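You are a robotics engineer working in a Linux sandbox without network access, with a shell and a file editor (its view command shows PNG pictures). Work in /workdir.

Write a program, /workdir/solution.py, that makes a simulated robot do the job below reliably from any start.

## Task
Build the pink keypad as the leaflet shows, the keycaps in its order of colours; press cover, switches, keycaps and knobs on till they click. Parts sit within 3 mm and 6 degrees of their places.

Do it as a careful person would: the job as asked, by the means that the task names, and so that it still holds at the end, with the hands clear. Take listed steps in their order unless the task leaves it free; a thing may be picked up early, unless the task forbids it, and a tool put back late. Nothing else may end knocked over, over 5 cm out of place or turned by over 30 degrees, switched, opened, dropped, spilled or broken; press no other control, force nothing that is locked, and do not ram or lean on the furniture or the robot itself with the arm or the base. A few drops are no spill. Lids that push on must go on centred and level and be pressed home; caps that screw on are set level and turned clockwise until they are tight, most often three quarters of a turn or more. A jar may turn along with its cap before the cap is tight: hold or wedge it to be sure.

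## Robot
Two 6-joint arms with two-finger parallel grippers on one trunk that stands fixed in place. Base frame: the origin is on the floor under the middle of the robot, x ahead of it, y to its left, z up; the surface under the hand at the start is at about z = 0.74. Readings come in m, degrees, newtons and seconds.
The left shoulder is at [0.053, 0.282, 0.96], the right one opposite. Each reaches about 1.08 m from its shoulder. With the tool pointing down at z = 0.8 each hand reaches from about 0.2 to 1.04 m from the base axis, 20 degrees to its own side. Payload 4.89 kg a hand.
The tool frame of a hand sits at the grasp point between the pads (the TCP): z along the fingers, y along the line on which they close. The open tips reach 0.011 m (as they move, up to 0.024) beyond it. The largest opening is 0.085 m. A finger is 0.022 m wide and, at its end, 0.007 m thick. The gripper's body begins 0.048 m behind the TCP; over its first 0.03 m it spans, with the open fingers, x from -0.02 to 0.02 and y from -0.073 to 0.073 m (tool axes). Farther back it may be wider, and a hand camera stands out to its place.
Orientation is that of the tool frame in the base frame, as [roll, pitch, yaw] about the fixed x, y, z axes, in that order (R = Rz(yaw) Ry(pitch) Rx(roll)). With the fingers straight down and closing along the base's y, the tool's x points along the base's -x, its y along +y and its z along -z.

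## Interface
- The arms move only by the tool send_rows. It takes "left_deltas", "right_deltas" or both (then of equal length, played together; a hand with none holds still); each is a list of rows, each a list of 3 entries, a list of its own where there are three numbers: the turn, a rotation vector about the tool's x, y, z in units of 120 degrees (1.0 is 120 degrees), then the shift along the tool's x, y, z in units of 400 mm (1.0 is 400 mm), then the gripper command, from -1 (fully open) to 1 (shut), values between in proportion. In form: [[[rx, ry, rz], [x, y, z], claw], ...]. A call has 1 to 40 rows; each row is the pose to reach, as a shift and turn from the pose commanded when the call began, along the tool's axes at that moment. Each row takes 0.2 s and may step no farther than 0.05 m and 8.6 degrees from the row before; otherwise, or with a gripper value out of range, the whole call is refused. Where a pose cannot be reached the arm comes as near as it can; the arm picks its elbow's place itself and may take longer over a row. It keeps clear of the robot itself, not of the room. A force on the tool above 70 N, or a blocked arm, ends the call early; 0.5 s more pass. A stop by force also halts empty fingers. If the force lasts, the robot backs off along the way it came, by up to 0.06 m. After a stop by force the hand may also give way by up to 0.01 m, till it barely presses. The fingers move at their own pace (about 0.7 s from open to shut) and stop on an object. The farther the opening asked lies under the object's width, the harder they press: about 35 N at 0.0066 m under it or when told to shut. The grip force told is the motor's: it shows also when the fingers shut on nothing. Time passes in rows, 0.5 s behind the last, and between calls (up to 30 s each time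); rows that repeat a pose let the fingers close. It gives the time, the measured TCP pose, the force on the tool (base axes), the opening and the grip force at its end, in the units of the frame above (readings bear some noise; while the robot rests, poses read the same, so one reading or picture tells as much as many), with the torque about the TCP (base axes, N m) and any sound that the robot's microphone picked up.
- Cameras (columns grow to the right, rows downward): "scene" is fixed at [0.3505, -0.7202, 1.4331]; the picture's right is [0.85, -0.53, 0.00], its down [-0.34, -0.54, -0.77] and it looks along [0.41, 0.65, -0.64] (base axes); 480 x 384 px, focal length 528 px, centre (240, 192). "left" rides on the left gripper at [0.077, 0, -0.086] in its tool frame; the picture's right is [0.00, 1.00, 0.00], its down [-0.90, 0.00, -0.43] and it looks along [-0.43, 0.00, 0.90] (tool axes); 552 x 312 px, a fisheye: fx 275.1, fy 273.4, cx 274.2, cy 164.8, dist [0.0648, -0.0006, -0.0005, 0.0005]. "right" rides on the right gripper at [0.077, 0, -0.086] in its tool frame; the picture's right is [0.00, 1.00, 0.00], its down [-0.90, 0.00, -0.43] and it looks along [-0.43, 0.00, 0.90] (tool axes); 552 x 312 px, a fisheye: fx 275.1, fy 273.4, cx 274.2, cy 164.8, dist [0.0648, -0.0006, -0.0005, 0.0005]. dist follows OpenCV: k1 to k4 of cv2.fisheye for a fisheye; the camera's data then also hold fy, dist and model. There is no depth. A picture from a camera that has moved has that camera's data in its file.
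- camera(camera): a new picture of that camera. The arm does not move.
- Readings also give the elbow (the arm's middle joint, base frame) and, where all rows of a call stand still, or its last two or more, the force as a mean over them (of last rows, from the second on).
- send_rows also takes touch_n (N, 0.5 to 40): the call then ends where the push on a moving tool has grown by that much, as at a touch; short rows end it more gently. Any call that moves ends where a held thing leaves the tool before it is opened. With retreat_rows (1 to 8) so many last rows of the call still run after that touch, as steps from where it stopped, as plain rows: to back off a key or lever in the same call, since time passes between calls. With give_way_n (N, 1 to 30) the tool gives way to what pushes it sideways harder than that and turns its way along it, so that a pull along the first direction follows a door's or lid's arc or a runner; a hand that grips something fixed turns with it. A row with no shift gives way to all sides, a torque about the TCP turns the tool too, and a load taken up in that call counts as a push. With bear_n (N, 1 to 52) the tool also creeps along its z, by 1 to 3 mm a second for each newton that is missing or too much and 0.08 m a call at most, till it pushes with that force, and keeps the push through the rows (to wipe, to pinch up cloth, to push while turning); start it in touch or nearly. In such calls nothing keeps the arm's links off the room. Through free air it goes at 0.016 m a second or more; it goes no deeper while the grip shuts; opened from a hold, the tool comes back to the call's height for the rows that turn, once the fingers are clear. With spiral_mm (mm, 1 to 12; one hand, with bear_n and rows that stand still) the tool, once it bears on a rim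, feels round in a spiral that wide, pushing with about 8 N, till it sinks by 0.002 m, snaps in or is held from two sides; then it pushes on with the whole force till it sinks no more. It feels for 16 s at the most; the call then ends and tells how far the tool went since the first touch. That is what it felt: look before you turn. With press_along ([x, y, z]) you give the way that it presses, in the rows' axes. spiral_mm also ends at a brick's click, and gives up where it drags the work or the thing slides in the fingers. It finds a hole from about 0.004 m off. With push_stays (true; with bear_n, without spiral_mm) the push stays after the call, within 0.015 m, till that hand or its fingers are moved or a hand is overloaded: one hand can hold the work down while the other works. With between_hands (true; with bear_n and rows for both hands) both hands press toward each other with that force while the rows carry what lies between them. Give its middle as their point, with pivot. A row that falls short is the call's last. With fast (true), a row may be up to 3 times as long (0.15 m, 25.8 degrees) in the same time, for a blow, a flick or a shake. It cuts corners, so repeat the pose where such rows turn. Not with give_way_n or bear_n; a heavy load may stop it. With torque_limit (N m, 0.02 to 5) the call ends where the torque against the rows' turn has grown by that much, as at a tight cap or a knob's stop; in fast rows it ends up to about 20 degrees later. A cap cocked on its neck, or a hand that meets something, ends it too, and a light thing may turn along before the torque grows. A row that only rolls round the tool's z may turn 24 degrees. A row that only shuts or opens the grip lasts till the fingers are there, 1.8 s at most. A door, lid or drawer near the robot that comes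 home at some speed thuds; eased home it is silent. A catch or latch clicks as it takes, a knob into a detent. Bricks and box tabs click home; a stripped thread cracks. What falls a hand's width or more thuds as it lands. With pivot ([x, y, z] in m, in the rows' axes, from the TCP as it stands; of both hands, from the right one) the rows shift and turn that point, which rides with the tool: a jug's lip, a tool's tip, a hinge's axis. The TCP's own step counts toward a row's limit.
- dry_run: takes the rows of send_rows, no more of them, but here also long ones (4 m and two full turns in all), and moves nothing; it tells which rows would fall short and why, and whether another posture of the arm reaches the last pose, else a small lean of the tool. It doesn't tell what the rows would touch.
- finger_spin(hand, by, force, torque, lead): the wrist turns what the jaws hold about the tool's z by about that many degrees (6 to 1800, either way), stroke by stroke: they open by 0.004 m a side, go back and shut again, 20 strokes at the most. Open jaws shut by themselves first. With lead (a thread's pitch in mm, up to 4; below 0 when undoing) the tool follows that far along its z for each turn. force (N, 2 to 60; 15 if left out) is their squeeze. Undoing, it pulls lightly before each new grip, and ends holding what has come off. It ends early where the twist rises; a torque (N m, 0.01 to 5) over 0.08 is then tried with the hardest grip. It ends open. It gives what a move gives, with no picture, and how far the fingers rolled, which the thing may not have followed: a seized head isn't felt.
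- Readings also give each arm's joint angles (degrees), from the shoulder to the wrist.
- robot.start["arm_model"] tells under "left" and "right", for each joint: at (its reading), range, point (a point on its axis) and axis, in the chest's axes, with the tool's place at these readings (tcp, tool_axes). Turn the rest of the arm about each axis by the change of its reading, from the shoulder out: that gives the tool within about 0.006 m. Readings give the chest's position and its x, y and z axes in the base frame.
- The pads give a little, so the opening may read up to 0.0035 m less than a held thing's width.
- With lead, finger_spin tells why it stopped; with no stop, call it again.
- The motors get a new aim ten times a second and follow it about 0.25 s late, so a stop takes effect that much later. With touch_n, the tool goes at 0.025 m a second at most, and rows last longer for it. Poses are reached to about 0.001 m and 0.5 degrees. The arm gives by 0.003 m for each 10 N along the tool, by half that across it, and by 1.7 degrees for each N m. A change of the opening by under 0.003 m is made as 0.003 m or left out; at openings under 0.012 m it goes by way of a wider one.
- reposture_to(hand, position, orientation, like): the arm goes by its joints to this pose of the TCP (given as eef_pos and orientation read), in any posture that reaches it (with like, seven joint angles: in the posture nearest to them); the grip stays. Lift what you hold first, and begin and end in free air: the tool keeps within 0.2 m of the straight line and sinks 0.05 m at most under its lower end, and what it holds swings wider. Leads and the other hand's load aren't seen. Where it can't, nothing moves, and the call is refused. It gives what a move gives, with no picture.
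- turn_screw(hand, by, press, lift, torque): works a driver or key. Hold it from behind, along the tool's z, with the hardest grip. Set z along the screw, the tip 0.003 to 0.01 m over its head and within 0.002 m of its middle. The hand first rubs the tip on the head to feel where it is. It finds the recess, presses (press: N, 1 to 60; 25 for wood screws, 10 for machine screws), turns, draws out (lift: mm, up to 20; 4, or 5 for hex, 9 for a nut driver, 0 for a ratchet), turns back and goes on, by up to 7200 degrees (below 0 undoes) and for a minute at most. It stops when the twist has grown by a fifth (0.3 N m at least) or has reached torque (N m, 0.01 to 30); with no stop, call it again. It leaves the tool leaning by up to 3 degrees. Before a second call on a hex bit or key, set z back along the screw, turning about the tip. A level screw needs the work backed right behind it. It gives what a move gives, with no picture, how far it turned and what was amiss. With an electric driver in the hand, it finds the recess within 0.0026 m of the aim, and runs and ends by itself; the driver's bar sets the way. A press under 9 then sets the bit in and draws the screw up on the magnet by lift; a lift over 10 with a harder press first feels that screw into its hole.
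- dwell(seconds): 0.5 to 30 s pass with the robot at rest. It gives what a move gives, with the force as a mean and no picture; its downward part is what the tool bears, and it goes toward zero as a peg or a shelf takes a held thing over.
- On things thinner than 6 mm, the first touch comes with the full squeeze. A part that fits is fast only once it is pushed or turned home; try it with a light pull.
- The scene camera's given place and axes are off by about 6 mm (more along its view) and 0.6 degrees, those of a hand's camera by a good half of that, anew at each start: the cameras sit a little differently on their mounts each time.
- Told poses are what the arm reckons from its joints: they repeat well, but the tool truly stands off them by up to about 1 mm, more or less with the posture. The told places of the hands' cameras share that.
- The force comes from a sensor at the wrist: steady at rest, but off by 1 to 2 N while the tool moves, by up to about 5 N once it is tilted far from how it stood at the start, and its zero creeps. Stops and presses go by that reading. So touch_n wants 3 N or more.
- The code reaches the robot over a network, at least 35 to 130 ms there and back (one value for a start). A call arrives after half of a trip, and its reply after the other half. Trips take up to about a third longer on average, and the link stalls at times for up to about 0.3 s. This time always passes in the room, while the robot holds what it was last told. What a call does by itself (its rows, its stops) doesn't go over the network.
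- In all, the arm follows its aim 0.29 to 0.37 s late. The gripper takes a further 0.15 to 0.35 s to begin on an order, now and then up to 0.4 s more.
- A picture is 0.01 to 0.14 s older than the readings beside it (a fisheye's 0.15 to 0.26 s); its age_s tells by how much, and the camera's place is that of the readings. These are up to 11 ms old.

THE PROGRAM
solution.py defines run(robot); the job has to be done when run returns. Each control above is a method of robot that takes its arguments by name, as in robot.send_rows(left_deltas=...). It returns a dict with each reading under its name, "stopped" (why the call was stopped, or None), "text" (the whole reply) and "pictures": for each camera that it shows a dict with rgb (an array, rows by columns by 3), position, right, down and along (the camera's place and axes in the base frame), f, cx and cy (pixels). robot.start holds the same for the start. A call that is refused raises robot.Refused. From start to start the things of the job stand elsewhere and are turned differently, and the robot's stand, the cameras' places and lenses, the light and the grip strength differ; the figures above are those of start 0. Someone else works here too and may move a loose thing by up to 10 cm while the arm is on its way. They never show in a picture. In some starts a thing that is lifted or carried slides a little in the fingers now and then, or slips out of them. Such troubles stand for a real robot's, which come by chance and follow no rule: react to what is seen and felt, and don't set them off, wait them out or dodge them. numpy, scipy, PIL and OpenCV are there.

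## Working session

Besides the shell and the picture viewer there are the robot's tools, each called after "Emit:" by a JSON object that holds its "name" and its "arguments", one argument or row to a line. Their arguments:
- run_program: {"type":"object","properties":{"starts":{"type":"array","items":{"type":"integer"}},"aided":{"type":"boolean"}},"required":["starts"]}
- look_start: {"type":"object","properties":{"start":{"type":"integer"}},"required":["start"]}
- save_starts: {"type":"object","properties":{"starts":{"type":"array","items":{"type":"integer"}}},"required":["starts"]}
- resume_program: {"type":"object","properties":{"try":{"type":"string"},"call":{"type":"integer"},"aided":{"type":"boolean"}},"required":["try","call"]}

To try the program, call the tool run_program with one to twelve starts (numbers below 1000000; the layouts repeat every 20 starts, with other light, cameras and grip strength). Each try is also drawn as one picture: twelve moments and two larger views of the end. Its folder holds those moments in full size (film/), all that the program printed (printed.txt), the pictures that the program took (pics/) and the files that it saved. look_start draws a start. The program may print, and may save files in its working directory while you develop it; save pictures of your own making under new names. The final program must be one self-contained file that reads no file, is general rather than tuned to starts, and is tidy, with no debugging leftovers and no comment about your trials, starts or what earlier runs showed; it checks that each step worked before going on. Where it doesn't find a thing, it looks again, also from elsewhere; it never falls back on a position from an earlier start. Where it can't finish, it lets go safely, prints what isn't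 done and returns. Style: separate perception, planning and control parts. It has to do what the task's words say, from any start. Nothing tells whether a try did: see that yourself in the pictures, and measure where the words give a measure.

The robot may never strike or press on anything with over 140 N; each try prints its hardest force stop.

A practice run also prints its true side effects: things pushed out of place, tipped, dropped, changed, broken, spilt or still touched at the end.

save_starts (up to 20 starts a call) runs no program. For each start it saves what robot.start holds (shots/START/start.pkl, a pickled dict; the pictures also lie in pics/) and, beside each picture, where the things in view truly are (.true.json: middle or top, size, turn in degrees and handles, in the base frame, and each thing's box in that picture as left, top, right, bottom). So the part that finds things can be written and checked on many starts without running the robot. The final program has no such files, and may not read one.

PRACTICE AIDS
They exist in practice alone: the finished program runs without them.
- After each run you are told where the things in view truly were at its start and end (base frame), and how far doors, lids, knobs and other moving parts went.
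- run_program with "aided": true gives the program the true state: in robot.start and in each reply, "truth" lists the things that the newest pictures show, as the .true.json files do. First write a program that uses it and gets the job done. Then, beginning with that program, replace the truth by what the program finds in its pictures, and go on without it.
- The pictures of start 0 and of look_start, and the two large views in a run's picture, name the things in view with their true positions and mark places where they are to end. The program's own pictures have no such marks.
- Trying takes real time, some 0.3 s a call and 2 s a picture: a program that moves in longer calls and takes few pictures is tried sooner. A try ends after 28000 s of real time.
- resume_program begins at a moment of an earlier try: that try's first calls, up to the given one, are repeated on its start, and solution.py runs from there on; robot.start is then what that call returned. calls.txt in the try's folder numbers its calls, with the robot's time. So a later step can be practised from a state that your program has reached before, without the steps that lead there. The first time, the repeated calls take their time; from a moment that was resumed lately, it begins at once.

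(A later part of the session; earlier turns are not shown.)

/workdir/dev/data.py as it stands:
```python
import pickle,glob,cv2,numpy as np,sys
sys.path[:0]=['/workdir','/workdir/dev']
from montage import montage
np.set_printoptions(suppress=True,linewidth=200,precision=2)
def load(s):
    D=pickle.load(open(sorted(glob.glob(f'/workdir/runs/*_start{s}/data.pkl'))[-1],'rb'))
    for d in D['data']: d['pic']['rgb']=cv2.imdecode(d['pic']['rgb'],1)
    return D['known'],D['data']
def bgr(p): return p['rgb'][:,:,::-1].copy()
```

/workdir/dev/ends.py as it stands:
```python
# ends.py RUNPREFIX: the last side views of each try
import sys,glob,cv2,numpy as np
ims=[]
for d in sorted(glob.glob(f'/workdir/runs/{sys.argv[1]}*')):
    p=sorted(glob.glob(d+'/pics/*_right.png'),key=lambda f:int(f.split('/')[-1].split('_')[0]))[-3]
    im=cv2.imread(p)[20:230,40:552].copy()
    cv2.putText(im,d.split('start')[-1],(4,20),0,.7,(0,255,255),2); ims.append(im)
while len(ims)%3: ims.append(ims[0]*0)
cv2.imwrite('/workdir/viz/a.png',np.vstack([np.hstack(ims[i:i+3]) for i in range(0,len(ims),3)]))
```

```bash
cd /workdir && cp solution.py /tmp/solution_040.py && rm -f viz/a.png && python3 dev/ends.py 040
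```

```text
(no output)
```

View /workdir/viz/a.png

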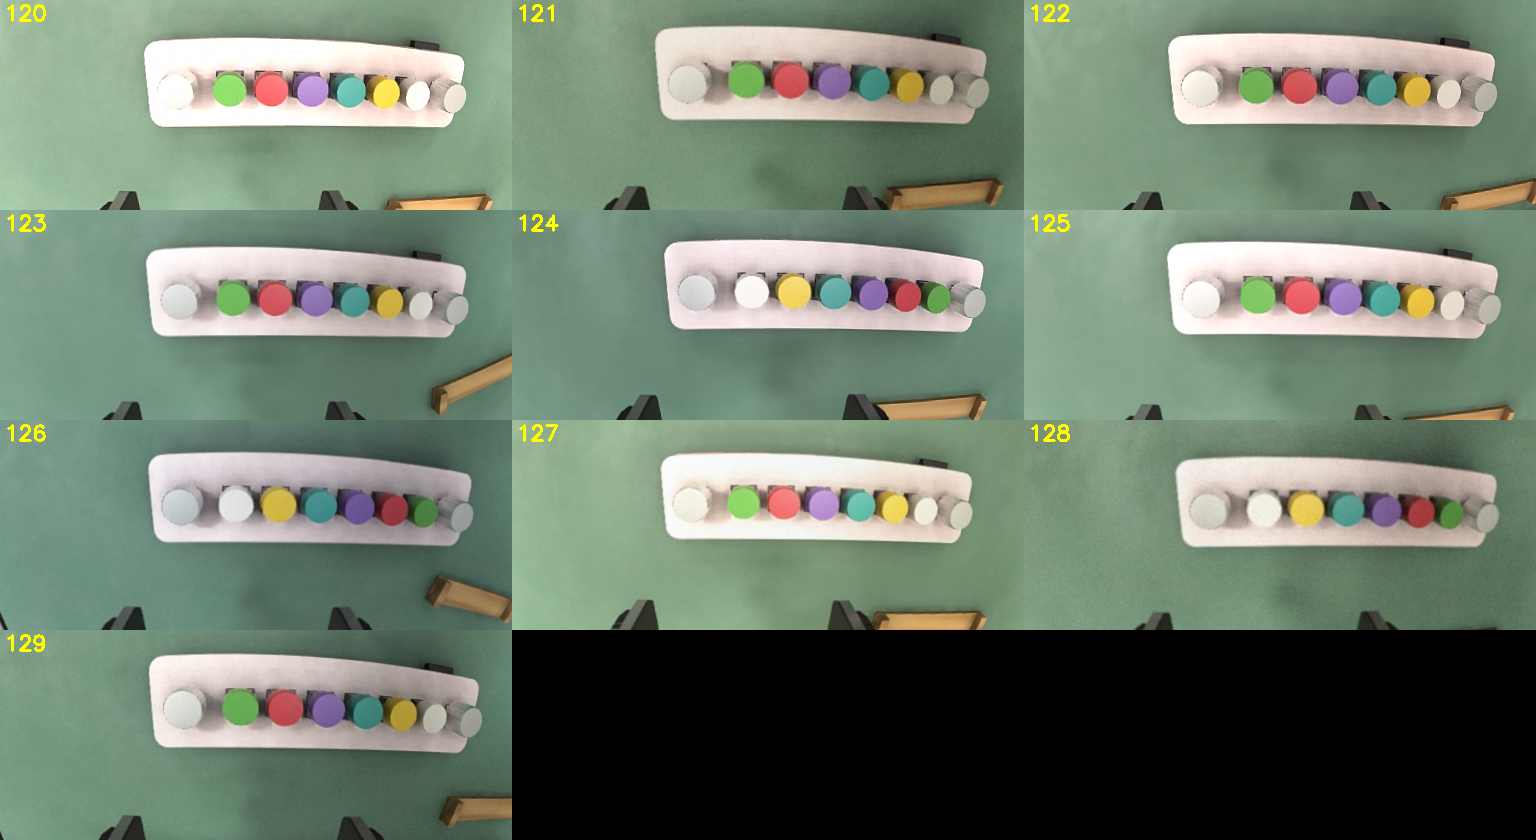

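```bash
cd /workdir && ls runs/040_start120; head -5 runs/040_start120/calls.txt; for d in runs/040_start*; do echo $d $(grep -c -i "snap\|click" $d/calls.txt) $(grep -c -i "thud" $d/calls.txt); done; grep -i -m5 "heard" runs/040_start120/*.txt
```

```text
calls.txt
film
film.png
pics
printed.txt
solution.py
1 2.5 s send_rows
2 4.5 s send_rows
3 4.7 s camera
4 6.8 s send_rows
5 7.0 s camera
runs/040_start120 0 0
runs/040_start121 0 0
runs/040_start122 0 0
runs/040_start123 0 0
runs/040_start124 0 0
runs/040_start125 0 0
runs/040_start126 0 0
runs/040_start127 0 0
runs/040_start128 0 0
runs/040_start129 0 0
```

Emit:
{"name": "run_program", "arguments": {
  "starts": [130,131,132,133,134,135,136,137,138,139]
}}

```text
start 130: the program ran to its end; ended at 832 s after 518 calls; force stops 0; side effects: none; picture: runs/041_start130/film.png
truly, at the start (base frame, m): keypad case middle [0.661, -0.001, 0.75], turned -96.0 degrees; keypad battery middle [0.686, -0.29, 0.745], turned -32.0 degrees; keypad board middle [0.475, 0.144, 0.759], turned -175.0 degrees; keypad cover middle [0.569, -0.06, 0.746], turned -96.0 degrees; key switch middle [0.645, 0.2, 0.748], turned -97.0 degrees; white keycap middle [0.459, -0.311, 0.745], turned -142.0 degrees; key switch middle [0.624, 0.137, 0.748], turned -141.0 degrees; yellow keycap middle [0.539, -0.198, 0.745], turned -163.0 degrees; teal keycap middle [0.765, -0.261, 0.745], turned 11.0 degrees; key switch middle [0.784, -0.012, 0.748], turned -91.0 degrees; purple keycap middle [0.63, -0.27, 0.745], turned 30.0 degrees; key switch middle [0.698, 0.141, 0.748], turned -51.0 degrees; red keycap middle [0.48, -0.165, 0.745], turned 129.0 degrees; key switch middle [0.702, 0.206, 0.748], turned -140.0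 degrees; green keycap middle [0.735, -0.083, 0.745], turned 160.0 degrees; silver knob middle [0.68, -0.209, 0.748], turned -170.0 degrees
truly, at the end (base frame, m): keypad case middle [0.661, -0.001, 0.75], turned -95.0 degrees; keypad battery middle [0.664, -0.001, 0.75], turned -96.0 degrees; keypad board middle [0.664, -0.001, 0.766], turned -95.0 degrees; keypad cover middle [0.664, -0.001, 0.758], turned -95.0 degrees; key switch middle [0.669, 0.054, 0.766], turned -95.0 degrees; white keycap middle [0.669, 0.054, 0.775], turned 33.0 degrees; key switch middle [0.661, -0.034, 0.766], turned 175.0 degrees; yellow keycap middle [0.667, 0.032, 0.775], turned -175.0 degrees; teal keycap middle [0.665, 0.01, 0.775], turned 5.0 degrees; key switch middle [0.665, 0.01, 0.766], turned -95.0 degrees; purple keycap middle [0.663, -0.012, 0.775], turned -156.0 degrees; key switch middle [0.667, 0.032, 0.766], turned -96.0 degrees; red keycap middle [0.661, -0.034, 0.775], turned 123.0 degrees; key switch middle [0.663, -0.012, 0.766], turned -5.0 degrees; green keycap middle [0.659, -0.056, 0.775], turned 155.0 degrees; silver knob middle [0.671, 0.081, 0.775], turned 5.0 degrees

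start 131: the program ran to its end; ended at 764 s after 496 calls; force stops 0; side effects: none; picture: runs/041_start131/film.png
truly, at the start (base frame, m): keypad case middle [0.601, 0.005, 0.75], turned -87.0 degrees; keypad battery middle [0.66, -0.158, 0.745], turned 5.0 degrees; keypad board middle [0.436, 0.02, 0.761], turned -148.0 degrees; keypad cover middle [0.517, 0.004, 0.746], turned -93.0 degrees; key switch middle [0.671, 0.139, 0.748], turned -177.0 degrees; white keycap middle [0.69, -0.1, 0.745], turned -84.0 degrees; key switch middle [0.545, 0.203, 0.748], turned 75.0 degrees; yellow keycap middle [0.676, -0.202, 0.745], turned 111.0 degrees; key switch middle [0.543, 0.31, 0.748], turned 8.0 degrees; teal keycap middle [0.739, -0.155, 0.745], turned 35.0 degrees; key switch middle [0.707, 0.002, 0.748], turned 61.0 degrees; purple keycap middle [0.54, -0.144, 0.745], turned -150.0 degrees; key switch middle [0.633, 0.229, 0.748], turned 56.0 degrees; red keycap middle [0.708, -0.262, 0.745], turned -47.0 degrees; key switch middle [0.488, 0.141, 0.748], turned 57.0 degrees; green keycap middle [0.55, -0.292, 0.745], turned 76.0 degrees
truly, at the end (base frame, m): keypad case middle [0.601, 0.005, 0.75], turned -87.0 degrees; keypad battery middle [0.603, 0.005, 0.75], turned 93.0 degrees; keypad board middle [0.604, 0.005, 0.766], turned -87.0 degrees; keypad cover middle [0.603, 0.005, 0.758], turned -87.0 degrees; key switch middle [0.6, 0.06, 0.766], turned -177.0 degrees; white keycap middle [0.6, 0.06, 0.775], turned 99.0 degrees; key switch middle [0.601, 0.038, 0.766], turned 93.0 degrees; yellow keycap middle [0.601, 0.038, 0.775], turned 111.0 degrees; key switch middle [0.605, -0.028, 0.766], turned 4.0 degrees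; teal keycap middle [0.603, 0.016, 0.775], turned 39.0 degrees; key switch middle [0.604, -0.006, 0.766], turned -87.0 degrees; purple keycap middle [0.604, -0.006, 0.775], turned 33.0 degrees; key switch middle [0.603, 0.016, 0.766], turned 3.0 degrees; red keycap middle [0.605, -0.028, 0.775], turned -43.0 degrees; key switch middle [0.607, -0.05, 0.766], turned 93.0 degrees; green keycap middle [0.607, -0.05, 0.775], turned 79.0 degrees

start 132: the program ran to its end; ended at 1039 s after 611 calls; force stops 0; side effects: none; picture: runs/041_start132/film.png
truly, at the start (base frame, m): keypad case middle [0.716, -0.18, 0.75], turned -86.0 degrees; keypad battery middle [0.824, -0.194, 0.745], turned 61.0 degrees; keypad board middle [0.609, -0.15, 0.761], turned 72.0 degrees; keypad cover middle [0.619, -0.178, 0.746], turned -89.0 degrees; key switch middle [0.663, 0.224, 0.748], turned -91.0 degrees; white keycap middle [0.502, -0.21, 0.745], turned -100.0 degrees; key switch middle [0.686, -0.005, 0.748], turned -138.0 degrees; yellow keycap middle [0.857, -0.4, 0.745], turned -6.0 degrees; key switch middle [0.722, 0.018, 0.748], turned -176.0 degrees; teal keycap middle [0.895, -0.422, 0.745], turned -29.0 degrees; key switch middle [0.619, 0.156, 0.748], turned -140.0 degrees; purple keycap middle [0.544, -0.322, 0.745], turned -21.0 degrees; key switch middle [0.488, -0.056, 0.748], turned 162.0 degrees; red keycap middle [0.833, -0.271, 0.745], turned 13.0 degrees; key switch middle [0.801, -0.097, 0.748], turned 169.0 degrees; green keycap middle [0.45, -0.327, 0.745], turned 41.0 degrees
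truly, at the end (base frame, m): keypad case middle [0.717, -0.183, 0.75], turned -88.0 degrees; keypad battery middle [0.72, -0.183, 0.75], turned -88.0 degrees; keypad board middle [0.72, -0.183, 0.766], turned -87.0 degrees; keypad cover middle [0.72, -0.183, 0.758], turned -88.0 degrees; key switch middle [0.721, -0.216, 0.766], turned -88.0 degrees; white keycap middle [0.718, -0.128, 0.775], turned 83.0 degrees; key switch middle [0.718, -0.15, 0.766], turned -178.0 degrees; yellow keycap middle [0.718, -0.15, 0.775], turned -32.0 degrees; key switch middle [0.72, -0.194, 0.766], turned 2.0 degrees; teal keycap middle [0.719, -0.172, 0.775], turned 138.0 degrees; key switch middle [0.719, -0.172, 0.766], turned -178.0 degrees; purple keycap middle [0.72, -0.194, 0.775], turned 161.0 degrees; key switch middle [0.718, -0.128, 0.766], turned -178.0 degrees; red keycap middle [0.721, -0.216, 0.775], turned -13.0 degrees; green keycap middle [0.722, -0.238, 0.775], turned 42.0 degrees; silver knob middle [0.716, -0.1, 0.775], turned 166.0 degrees
switch: it slipped out of the fingers

start 133: the program ran to its end; ended at 809 s after 515 calls; force stops 0; side effects: none; picture: runs/041_start133/film.png
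truly, at the start (base frame, m): keypad case middle [0.651, -0.122, 0.75], turned 90.0 degrees; keypad battery middle [0.604, -0.391, 0.745], turned -96.0 degrees; keypad board middle [0.553, 0.136, 0.75], turned -174.0 degrees; keypad cover middle [0.562, -0.108, 0.746], turned -92.0 degrees; key switch middle [0.759, 0.13, 0.748], turned 63.0 degrees; white keycap middle [0.789, -0.322, 0.745], turned -109.0 degrees; key switch middle [0.45, 0.046, 0.748], turned 19.0 degrees; yellow keycap middle [0.5, -0.101, 0.745], turned 123.0 degrees; key switch middle [0.629, 0.04, 0.748], turned -132.0 degrees; teal keycap middle [0.505, -0.224, 0.745], turned 63.0 degrees; key switch middle [0.772, -0.211, 0.748], turned 168.0 degrees; purple keycap middle [0.564, -0.294, 0.745], turned 163.0 degrees; key switch middle [0.725, -0.256, 0.748], turned -24.0 degrees; red keycap middle [0.655, -0.266, 0.745], turned -86.0 degrees; key switch middle [0.458, 0.158, 0.748], turned -7.0 degrees; green keycap middle [0.696, -0.299, 0.745], turned -137.0 degrees
truly, at the end (base frame, m): keypad case middle [0.651, -0.122, 0.75], turned 91.0 degrees; keypad battery middle [0.649, -0.122, 0.75], turned -90.0 degrees; keypad board middle [0.649, -0.122, 0.766], turned 91.0 degrees; keypad cover middle [0.649, -0.122, 0.758], turned 91.0 degrees; key switch middle [0.649, -0.111, 0.766], turned -89.0 degrees; white keycap middle [0.649, -0.177, 0.775], turned 72.0 degrees; key switch middle [0.649, -0.155, 0.766], turned 0.0 degrees; yellow keycap middle [0.649, -0.155, 0.775], turned -59.0 degrees; key switch middle [0.649, -0.177, 0.766], turned -90.0 degrees; teal keycap middle [0.649, -0.133, 0.775], turned 64.0 degrees; key switch middle [0.649, -0.089, 0.766], turned -180.0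 degrees; purple keycap middle [0.649, -0.111, 0.775], turned -16.0 degrees; key switch middle [0.649, -0.133, 0.766], turned 1.0 degrees; red keycap middle [0.649, -0.089, 0.775], turned -85.0 degrees; key switch middle [0.648, -0.067, 0.766], turned 1.0 degrees; green keycap middle [0.648, -0.067, 0.775], turned -136.0 degrees

start 134: the program ran to its end; ended at 379 s after 191 calls; force stops 0; side effects: none; picture: runs/041_start134/film.png
truly, at the start (base frame, m): keypad case middle [0.597, -0.106, 0.75], turned -90.0 degrees; keypad battery middle [0.608, -0.309, 0.745], turned 33.0 degrees; keypad board middle [0.71, 0.128, 0.762], turned 119.0 degrees; keypad cover middle [0.512, -0.144, 0.746], turned 93.0 degrees; key switch middle [0.448, -0.022, 0.748], turned -4.0 degrees; white keycap middle [0.381, -0.286, 0.745], turned 139.0 degrees; key switch middle [0.396, -0.098, 0.748], turned 125.0 degrees; yellow keycap middle [0.666, -0.018, 0.745], turned -54.0 degrees; key switch middle [0.393, 0.09, 0.748], turned 47.0 degrees; teal keycap middle [0.657, -0.158, 0.745], turned 76.0 degrees; key switch middle [0.712, -0.088, 0.748], turned -55.0 degrees; purple keycap middle [0.719, -0.317, 0.745], turned 67.0 degrees; key switch middle [0.434, 0.02, 0.748], turned 90.0 degrees; red keycap middle [0.394, -0.208, 0.745], turned -32.0 degrees; key switch middle [0.563, 0.139, 0.748], turned -51.0 degrees; green keycap middle [0.533, -0.28, 0.745], turned 146.0 degrees
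truly, at the end (base frame, m): keypad case middle [0.597, -0.106, 0.75], turned -90.0 degrees; keypad battery middle [0.6, -0.106, 0.75], turned -90.0 degrees; keypad board middle [0.732, 0.155, 0.757], turned 120.0 degrees; keypad cover middle [0.512, -0.144, 0.746], turned 93.0 degrees; key switch middle [0.448, -0.022, 0.748], turned -4.0 degrees; white keycap middle [0.381, -0.286, 0.745], turned 139.0 degrees; key switch middle [0.396, -0.098, 0.748], turned 125.0 degrees; yellow keycap middle [0.666, -0.018, 0.745], turned -54.0 degrees; key switch middle [0.393, 0.09, 0.748], turned 47.0 degrees; teal keycap middle [0.657, -0.158, 0.745], turned 76.0 degrees; key switch middle [0.712, -0.088, 0.748], turned -55.0 degrees; purple keycap middle [0.719, -0.317, 0.745], turned 67.0 degrees; key switch middle [0.434, 0.02, 0.748], turned 90.0 degrees; red keycap middle [0.394, -0.208, 0.745], turned -32.0 degrees; key switch middle [0.563, 0.139, 0.748], turned -51.0 degrees; green keycap middle [0.533, -0.28, 0.745], turned 146.0 degrees
Stopped because no board was found. Not done: board, cover, switch, switch, switch, switch, switch, switch, white keycap, yellow keycap, teal keycap, purple keycap, red keycap, green keycap, knob, knob.

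start 135: the program ran to its end; ended at 757 s after 487 calls; force stops 0; side effects: none; picture: runs/041_start135/film.png
truly, at the start (base frame, m): keypad case middle [0.673, 0.029, 0.75], turned -93.0 degrees; keypad battery middle [0.785, -0.255, 0.745], turned -33.0 degrees; keypad board middle [0.59, 0.225, 0.75], turned -153.0 degrees; keypad cover middle [0.579, -0.034, 0.746], turned -86.0 degrees; key switch middle [0.456, 0.071, 0.748], turned 142.0 degrees; white keycap middle [0.762, -0.125, 0.745], turned -93.0 degrees; key switch middle [0.741, -0.013, 0.748], turned 89.0 degrees; yellow keycap middle [0.712, -0.295, 0.745], turned 11.0 degrees; key switch middle [0.747, 0.276, 0.748], turned -99.0 degrees; teal keycap middle [0.652, -0.244, 0.745], turned 42.0 degrees; key switch middle [0.588, -0.201, 0.748], turned 175.0 degrees; purple keycap middle [0.646, -0.201, 0.745], turned -171.0 degrees; key switch middle [0.5, -0.034, 0.748], turned 40.0 degrees; red keycap middle [0.727, -0.176, 0.745], turned -134.0 degrees; key switch middle [0.448, -0.026, 0.748], turned 20.0 degrees; green keycap middle [0.496, 0.006, 0.745], turned 13.0 degrees
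truly, at the end (base frame, m): keypad case middle [0.674, 0.029, 0.75], turned -93.0 degrees; keypad battery middle [0.677, 0.029, 0.75], turned -93.0 degrees; keypad board middle [0.677, 0.029, 0.766], turned -93.0 degrees; keypad cover middle [0.676, 0.029, 0.758], turned -93.0 degrees; key switch middle [0.675, -0.004, 0.766], turned 87.0 degrees; white keycap middle [0.679, 0.084, 0.775], turned 84.0 degrees; key switch middle [0.678, 0.062, 0.766], turned 87.0 degrees; yellow keycap middle [0.678, 0.062, 0.775], turned 12.0 degrees; key switch middle [0.674, -0.026, 0.766], turned -93.0 degrees; teal keycap middle [0.677, 0.04, 0.775], turned 39.0 degrees; key switch middle [0.679, 0.084, 0.766], turned 177.0 degrees; purple keycap middle [0.676, 0.018, 0.775], turned 6.0 degrees; key switch middle [0.677, 0.04, 0.766], turned -3.0 degrees; red keycap middle [0.675, -0.004, 0.775], turned -137.0 degrees; key switch middle [0.676, 0.018, 0.766], turned 177.0 degrees; green keycap middle [0.674, -0.026, 0.775], turned 10.0 degrees

start 136: the program ran to its end; ended at 764 s after 476 calls; force stops 0; side effects: none; picture: runs/041_start136/film.png
truly, at the start (base frame, m): keypad case middle [0.612, -0.15, 0.75], turned -90.0 degrees; keypad battery middle [0.538, -0.295, 0.745], turned -9.0 degrees; keypad board middle [0.433, -0.066, 0.75], turned -135.0 degrees; keypad cover middle [0.446, -0.163, 0.746], turned 39.0 degrees; key switch middle [0.55, 0.098, 0.748], turned -122.0 degrees; white keycap middle [0.534, -0.379, 0.745], turned -136.0 degrees; key switch middle [0.597, 0.075, 0.748], turned -178.0 degrees; yellow keycap middle [0.604, -0.015, 0.745], turned -120.0 degrees; key switch middle [0.434, 0.117, 0.748], turned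 -109.0 degrees; teal keycap middle [0.605, -0.347, 0.745], turned 123.0 degrees; key switch middle [0.672, -0.242, 0.748], turned -140.0 degrees; purple keycap middle [0.71, -0.409, 0.745], turned -159.0 degrees; key switch middle [0.681, -0.158, 0.748], turned -148.0 degrees; red keycap middle [0.479, -0.443, 0.745], turned 134.0 degrees; key switch middle [0.655, 0.099, 0.748], turned -87.0 degrees; green keycap middle [0.721, -0.365, 0.745], turned 109.0 degrees
truly, at the end (base frame, m): keypad case middle [0.612, -0.151, 0.75], turned -88.0 degrees; keypad battery middle [0.615, -0.151, 0.75], turned -88.0 degrees; keypad board middle [0.614, -0.151, 0.766], turned -88.0 degrees; keypad cover middle [0.614, -0.151, 0.758], turned -88.0 degrees; key switch middle [0.612, -0.096, 0.766], turned 91.0 degrees; white keycap middle [0.612, -0.096, 0.775], turned 45.0 degrees; key switch middle [0.616, -0.206, 0.766], turned -178.0 degrees; yellow keycap middle [0.613, -0.118, 0.775], turned -169.0 degrees; key switch middle [0.613, -0.118, 0.766], turned -89.0 degrees; teal keycap middle [0.614, -0.14, 0.775], turned 125.0 degrees; key switch middle [0.614, -0.162, 0.766], turned 2.0 degrees; purple keycap middle [0.614, -0.162, 0.775], turned 23.0 degrees; key switch middle [0.615, -0.184, 0.766], turned -178.0 degrees; red keycap middle [0.615, -0.184, 0.775], turned 166.0 degrees; key switch middle [0.614, -0.14, 0.766], turned -89.0 degrees; green keycap middle [0.616, -0.206, 0.775], turned 110.0 degrees

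start 137: the program ran to its end; ended at 726 s after 490 calls; force stops 0; side effects: none; picture: runs/041_start137/film.png
truly, at the start (base frame, m): keypad case middle [0.601, -0.035, 0.75], turned -94.0 degrees; keypad battery middle [0.7, -0.255, 0.745], turned -140.0 degrees; keypad board middle [0.404, 0.202, 0.75], turned 100.0 degrees; keypad cover middle [0.468, -0.248, 0.746], turned 14.0 degrees; key switch middle [0.737, -0.046, 0.748], turned 172.0 degrees; white keycap middle [0.419, -0.097, 0.745], turned 138.0 degrees; key switch middle [0.513, 0.167, 0.748], turned 44.0 degrees; yellow keycap middle [0.707, -0.102, 0.745], turned -25.0 degrees; key switch middle [0.566, 0.177, 0.748], turned 80.0 degrees; teal keycap middle [0.638, -0.269, 0.745], turned -157.0 degrees; key switch middle [0.672, 0.143, 0.748], turned 107.0 degrees; purple keycap middle [0.747, -0.139, 0.745], turned -174.0 degrees; key switch middle [0.475, 0.202, 0.748], turned -131.0 degrees; red keycap middle [0.736, -0.341, 0.745], turned -103.0 degrees; key switch middle [0.377, 0.163, 0.748], turned 135.0 degrees; green keycap middle [0.696, -0.141, 0.745], turned -170.0 degrees
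truly, at the end (base frame, m): keypad case middle [0.599, -0.034, 0.75], turned -93.0 degrees; keypad battery middle [0.602, -0.034, 0.75], turned 87.0 degrees; keypad board middle [0.602, -0.035, 0.766], turned -92.0 degrees; keypad cover middle [0.602, -0.034, 0.758], turned -92.0 degrees; key switch middle [0.6, -0.067, 0.766], turned 177.0 degrees; white keycap middle [0.604, 0.02, 0.775], turned -45.0 degrees; key switch middle [0.601, -0.045, 0.766], turned -93.0 degrees; yellow keycap middle [0.603, -0.002, 0.775], turned -103.0 degrees; key switch middle [0.603, -0.002, 0.766], turned 88.0 degrees; teal keycap middle [0.602, -0.024, 0.775], turned -159.0 degrees; key switch middle [0.604, 0.02, 0.766], turned -93.0 degrees; purple keycap middle [0.601, -0.045, 0.775], turned 4.0 degrees; key switch middle [0.602, -0.024, 0.766], turned -93.0 degrees; red keycap middle [0.6, -0.067, 0.775], turned -121.0 degrees; key switch middle [0.599, -0.089, 0.766], turned 87.0 degrees; green keycap middle [0.599, -0.089, 0.775], turned -173.0 degrees

start 138: the program ran to its end; ended at 753 s after 474 calls; force stops 0; side effects: none; picture: runs/041_start138/film.png
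truly, at the start (base frame, m): keypad case middle [0.605, -0.101, 0.75], turned -92.0 degrees; keypad battery middle [0.64, -0.293, 0.745], turned -3.0 degrees; keypad board middle [0.642, 0.118, 0.75], turned 48.0 degrees; keypad cover middle [0.523, -0.131, 0.746], turned -85.0 degrees; key switch middle [0.477, 0.159, 0.748], turned -139.0 degrees; white keycap middle [0.62, -0.343, 0.745], turned 126.0 degrees; key switch middle [0.515, 0.105, 0.748], turned -70.0 degrees; yellow keycap middle [0.708, -0.26, 0.745], turned -2.0 degrees; key switch middle [0.726, -0.131, 0.748], turned -95.0 degrees; teal keycap middle [0.486, -0.357, 0.745], turned -174.0 degrees; key switch middle [0.601, -0.256, 0.748], turned 24.0 degrees; purple keycap middle [0.437, -0.093, 0.745], turned 18.0 degrees; key switch middle [0.419, 0.021, 0.748], turned -180.0 degrees; red keycap middle [0.503, -0.311, 0.745], turned 80.0 degrees; key switch middle [0.717, -0.084, 0.748], turned 55.0 degrees; green keycap middle [0.787, -0.383, 0.745], turned 180.0 degrees
truly, at the end (base frame, m): keypad case middle [0.606, -0.101, 0.75], turned -92.0 degrees; keypad battery middle [0.608, -0.101, 0.75], turned 88.0 degrees; keypad board middle [0.608, -0.101, 0.766], turned -91.0 degrees; keypad cover middle [0.608, -0.101, 0.758], turned -92.0 degrees; key switch middle [0.608, -0.112, 0.766], turned -2.0 degrees; white keycap middle [0.61, -0.046, 0.775], turned -56.0 degrees; key switch middle [0.61, -0.046, 0.766], turned -91.0 degrees; yellow keycap middle [0.609, -0.068, 0.775], turned 2.0 degrees; key switch middle [0.606, -0.156, 0.766], turned 178.0 degrees; teal keycap middle [0.608, -0.09, 0.775], turned -176.0 degrees; key switch middle [0.609, -0.068, 0.766], turned -2.0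 degrees; purple keycap middle [0.608, -0.112, 0.775], turned -163.0 degrees; key switch middle [0.607, -0.134, 0.766], turned 178.0 degrees; red keycap middle [0.607, -0.134, 0.775], turned 78.0 degrees; key switch middle [0.608, -0.09, 0.766], turned 88.0 degrees; green keycap middle [0.606, -0.156, 0.775], turned 43.0 degrees

start 139: the program ran to its end; ended at 763 s after 476 calls; force stops 0; side effects: none; picture: runs/041_start139/film.png
truly, at the start (base frame, m): keypad case middle [0.648, -0.05, 0.75], turned -94.0 degrees; keypad battery middle [0.728, -0.16, 0.745], turned 58.0 degrees; keypad board middle [0.606, 0.152, 0.75], turned -12.0 degrees; keypad cover middle [0.517, -0.035, 0.746], turned 84.0 degrees; key switch middle [0.573, 0.251, 0.748], turned 81.0 degrees; white keycap middle [0.47, -0.305, 0.745], turned 168.0 degrees; key switch middle [0.471, 0.147, 0.748], turned 72.0 degrees; yellow keycap middle [0.609, -0.286, 0.745], turned -84.0 degrees; key switch middle [0.583, -0.121, 0.748], turned -93.0 degrees; teal keycap middle [0.567, -0.172, 0.745], turned -113.0 degrees; key switch middle [0.635, 0.244, 0.748], turned -102.0 degrees; purple keycap middle [0.397, -0.247, 0.745], turned -31.0 degrees; key switch middle [0.62, 0.082, 0.748], turned 102.0 degrees; red keycap middle [0.443, -0.004, 0.745], turned 77.0 degrees; key switch middle [0.504, 0.294, 0.748], turned 175.0 degrees; green keycap middle [0.588, 0.046, 0.745], turned 108.0 degrees
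truly, at the end (base frame, m): keypad case middle [0.646, -0.049, 0.75], turned -93.0 degrees; keypad battery middle [0.649, -0.049, 0.75], turned 87.0 degrees; keypad board middle [0.649, -0.049, 0.766], turned -93.0 degrees; keypad cover middle [0.648, -0.049, 0.758], turned -93.0 degrees; key switch middle [0.649, -0.038, 0.766], turned 87.0 degrees; white keycap middle [0.651, 0.006, 0.775], turned -15.0 degrees; key switch middle [0.65, -0.016, 0.766], turned 87.0 degrees; yellow keycap middle [0.65, -0.016, 0.775], turned -94.0 degrees; key switch middle [0.651, 0.006, 0.766], turned 87.0 degrees; teal keycap middle [0.649, -0.038, 0.775], turned -117.0 degrees; key switch middle [0.648, -0.06, 0.766], turned -3.0 degrees; purple keycap middle [0.648, -0.06, 0.775], turned 146.0 degrees; key switch middle [0.647, -0.082, 0.766], turned 87.0 degrees; red keycap middle [0.647, -0.082, 0.775], turned 75.0 degrees; key switch middle [0.646, -0.104, 0.766], turned 177.0 degrees; green keycap middle [0.646, -0.104, 0.775], turned 105.0 degrees
```

View /workdir/runs/041_start134/film.png

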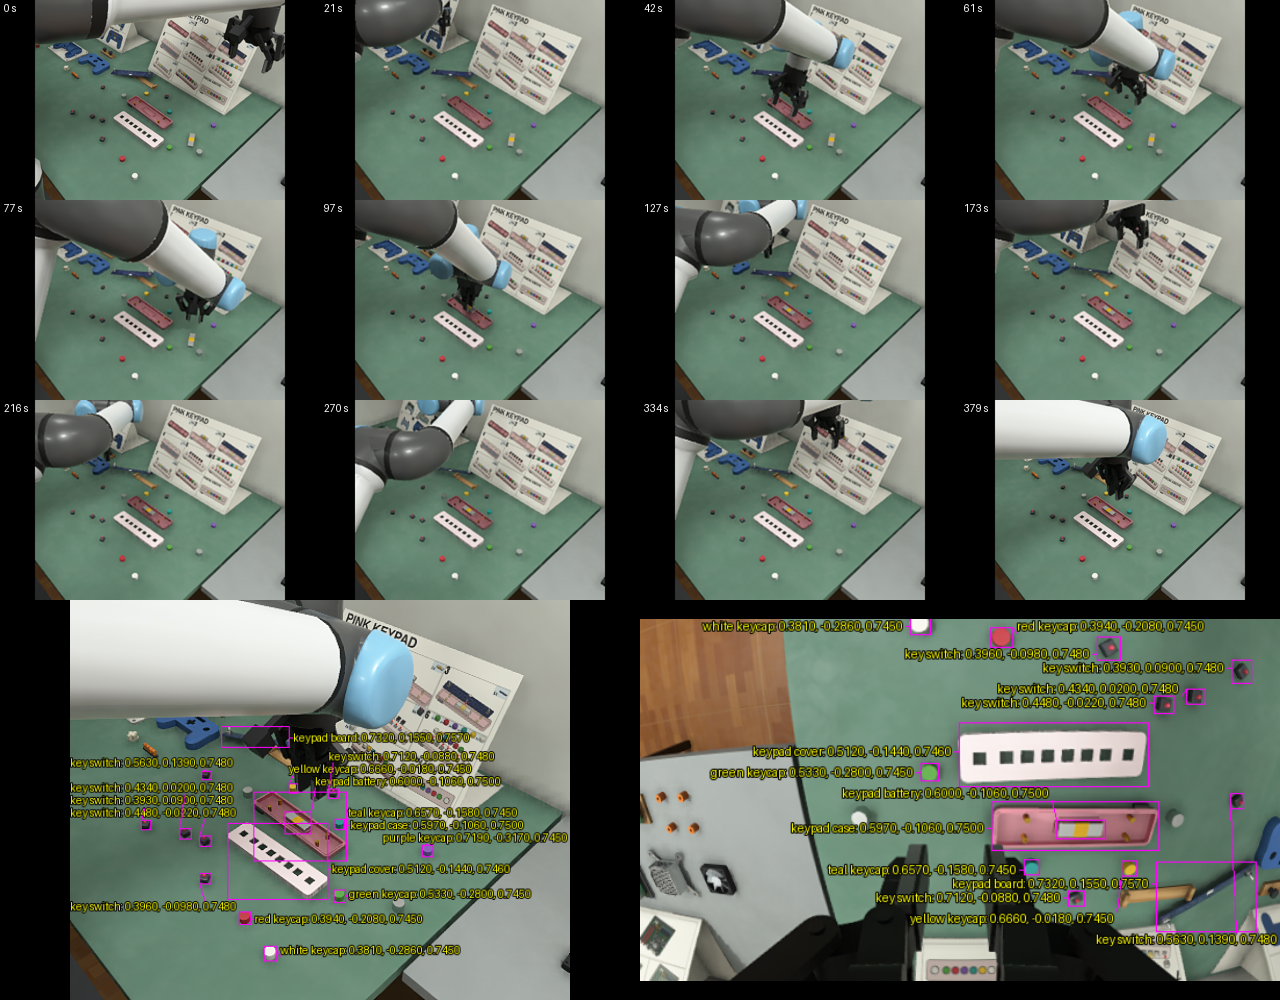

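```bash
cd /workdir && rm -f viz/a.png; python3 dev/ends.py 041; ls runs/041_start134/pics | grep -c png; ls runs/041_start134/pics | grep png | tr '\n' ' '; cat dev/lib.py | head -70; ls dev
```

```text
85
000_left.png 000_right.png 000_scene.png 003_right.png 006_right.png 008_right.png 010_right.png 013_right.png 015_right.png 017_right.png 020_right.png 022_right.png 025_right.png 027_right.png 030_right.png 032_right.png 034_right.png 037_right.png 039_right.png 042_right.png 046_right.png 049_right.png 051_right.png 054_right.png 056_right.png 060_right.png 063_right.png 071_right.png 073_right.png 078_right.png 089_right.png 092_right.png 094_right.png 096_right.png 099_right.png 101_right.png 103_right.png 106_right.png 110_right.png 112_right.png 114_right.png 117_right.png 119_right.png 121_right.png 123_right.png 126_right.png 128_right.png 131_right.png 134_right.png 136_right.png 138_right.png 141_right.png 143_right.png 147_right.png 149_right.png 151_right.png 153_right.png 155_right.png 158_right.png 160_right.png 162_right.png 164_right.png 168_right.png 170_right.png 172_right.png 174_right.png 177_right.png 179_right.png 182_right.png 185_right.png 187_right.png 190_right.png 193_right.png 195_right.png 197_right.png 200_right.png 202_right.png 204_right.png 206_right.png 208_right.png 210_right.png 214_right.png 216_right.png 218_right.png 220_right.png import glob,types,sys
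sys.path[:0]=['/workdir/dev','/workdir']
def source(): return ''.join(open(f).read() for f in sorted(glob.glob('/workdir/src/*.py')))
exec(compile(source(),'solution','exec'))
from data import load,bgr,montage,pickle
def told_tool(pic):
    R=np.array([pic['right'],pic['down'],pic['along']]).T; U,_,V=np.linalg.svd(R)
    return pose(np.array(pic['position'])*1e3,U@V)@inv(CAMERA_DRAWN)
def mkview(d,mount,mode='told'):
    t=told_tool(d['pic']); e=pose(d['pose'][0]*1e3,d['pose'][1])
    return View(d['pic'],{'told':t,'eef':e,'mix':pose(place(e),t[:3,:3])}[mode],d['w']*1e3,mount)
def mount_of(s):
    C=pickle.load(open('/workdir/dev/cal.pkl','rb'))[s].copy(); C[:3,3]*=1e3
    return Mount(CAMERA_DRAWN@C,2)
def overlay(v,edges,frame,sc=2,held=False,crop=None):
    im=cv2.resize(v.rgb[:,:,::-1],None,fx=sc,fy=sc,interpolation=cv2.INTER_CUBIC)
    P,px,n=visible_edges(v,edges,frame,v.clear(not held))
    for u in px: cv2.circle(im,tuple(np.round(((u+.5)*sc-.5)*8).astype(int)),7,(0,0,255),-1,cv2.LINE_AA,3)
    if crop: im=cv2.getRectSubPix(im,(crop[0]*sc,crop[1]*sc),tuple(map(float,v.project(place(frame)+[0,0,8])*sc)))
    return im
PAL=np.array([(0,0,0),(90,130,80),(255,255,255),(70,70,70),(60,60,255),(200,0,150),(160,40,0),(220,220,0),(0,255,0),(0,230,255),(0,110,190)],np.uint8)
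def log(name):
    """name: run number or start suffix, e.g. '015_start20' or 20"""
    d=sorted(glob.glob(f'/workdir/runs/*_start{name}' if isinstance(name,int) else f'/workdir/runs/{name}*'))[-1]
    L=pickle.load(open(d+'/log.pkl','rb')); m=Mount(L['camera'],2); V=[]
    for e in L['views']:
        e['pic']['rgb']=cv2.imdecode(e['pic']['rgb'],1); V.append(View(e['pic'],e['tool'],e['opening'],m,e['load']))
    return L,V
def rel(a,b):
    d=inv(a)@b; return np.r_[place(d),rotation_vector(d)]
def zoom(v,p,sc=4,n=64,g=.7):
    return cv2.getRectSubPix(cv2.resize((255*(v.rgb[:,:,::-1]/255)**g).astype(np.uint8),None,fx=sc,fy=sc,interpolation=cv2.INTER_CUBIC),(n*sc,n*sc),tuple(map(float,v.project(np.array(p,float))*sc)))
base.py
base2.py
c1.py
cal.pkl
cal0.pkl
cal2.pkl
col.py
data.py
drops.py
e1.py
e2.py
e3.py
e4.py
e5.py
e6.py
e7.py
e8.py
e9.py
ed.py
ends.py
g1.py
g2.py
g3.py
g4.py
g5.py
g6.py
geo.py
harness.py
inject.py
k1.py
k2.py
lib.py
pv.py
r.sh
rep.py
restore.py
resume.py
resume_t.py
slides.py
spies.py
t.py
t1.py
t2.py
t3.py
t4.py
t5.py
t6.py
t7.py
t8.py
x1.py
x2.py
x3.py
x4.py
x5.py
x6.py
x7.py
y1.py
y2.py
y3.py
y4.py
z1.py
z10.py
z2.py
z3.py
z4.py
z5.py
z6.py
z7.py
z8.py
z9.py
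```

View /workdir/viz/a.png

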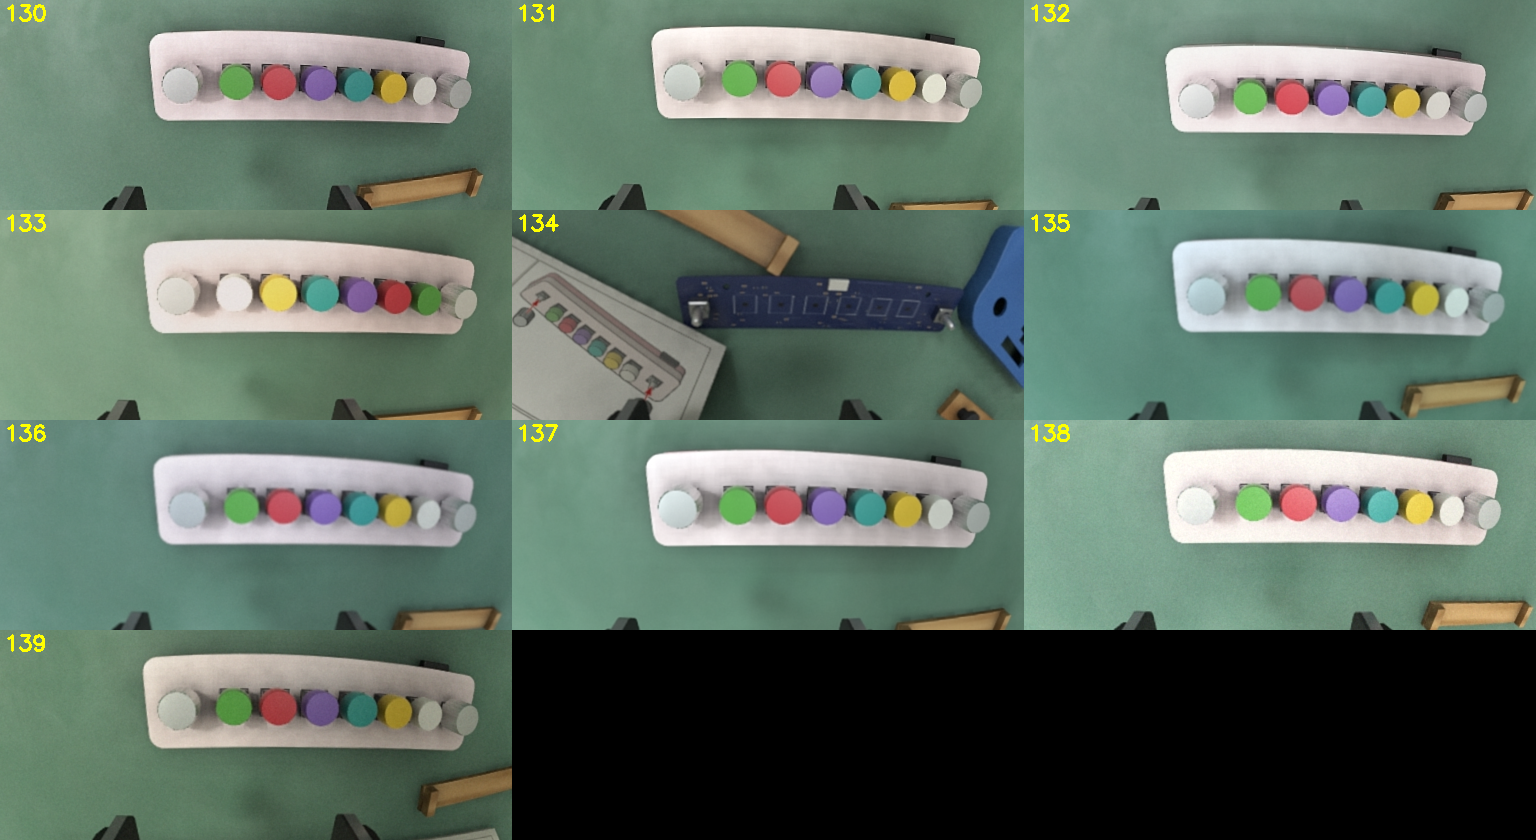

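```bash
cd /workdir && sed -n 66,125p runs/041_start134/calls.txt | awk '{printf "%s:%s%s ", $1,$2,substr($4,1,3)}'; echo; cat runs/041_start134/pics/106_right.json | head -c 700; python3 - <<'P'
import cv2,numpy as np
ims=[]
for n in (89,92,94,96,99,101,103,106,110,112,114,117):
    im=cv2.imread(f'/workdir/runs/041_start134/pics/{n:03d}_right.png'); cv2.putText(im,str(n),(5,25),0,0.8,(0,255,255),2); ims.append(im)
cv2.imwrite('/workdir/viz/b.png',np.vstack([np.hstack(ims[i:i+3]) for i in range(0,12,3)]))
P
```

```text
66:103.5sen 67:105.3sen 68:107.9sen 69:110.2sen 70:111.1sen 71:112.7sen 72:112.7cam 73:116.5sen 74:116.5cam 75:118.5sen 76:118.5cam 77:122.3sen 78:122.3cam 79:126.6sen 80:126.7cam 81:130.4sen 82:130.5cam 83:132.4sen 84:132.5cam 85:136.2sen 86:136.3cam 87:164.3sen 88:166.3sen 89:166.3cam 90:168.5sen 91:168.5cam 92:170.5sen 93:170.5cam 94:173.1sen 95:173.2cam 96:175.1sen 97:175.2cam 98:177.3sen 99:177.4cam 100:179.9sen 101:180.1cam 102:182.2sen 103:182.3cam 104:184.0sen 105:184.1cam 106:189.8sen 107:191.4sen 108:191.4cam 109:195.2sen 110:195.2cam 111:197.2sen 112:197.2cam 113:201.0sen 114:201.1cam 115:216.3sen 116:216.3cam 117:220.1sen 118:220.1cam 119:242.2sen 120:244.9sen 121:245.0cam 122:247.1sen 123:247.2cam 124:249.2sen 125:249.2cam 
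{"position": [0.6727, 0.1674, 0.9364], "right": [0.8638, 0.5039, 0.0009], "down": [0.4544, -0.7799, 0.4303], "along": [0.2175, -0.3712, -0.9027], "f": 275.1, "cx": 274.2, "cy": 164.8, "fy": 273.4, "dist": [0.0648, -0.0006, -0.0005, 0.0005], "model": "fisheye", "age_s": 0.258}
```

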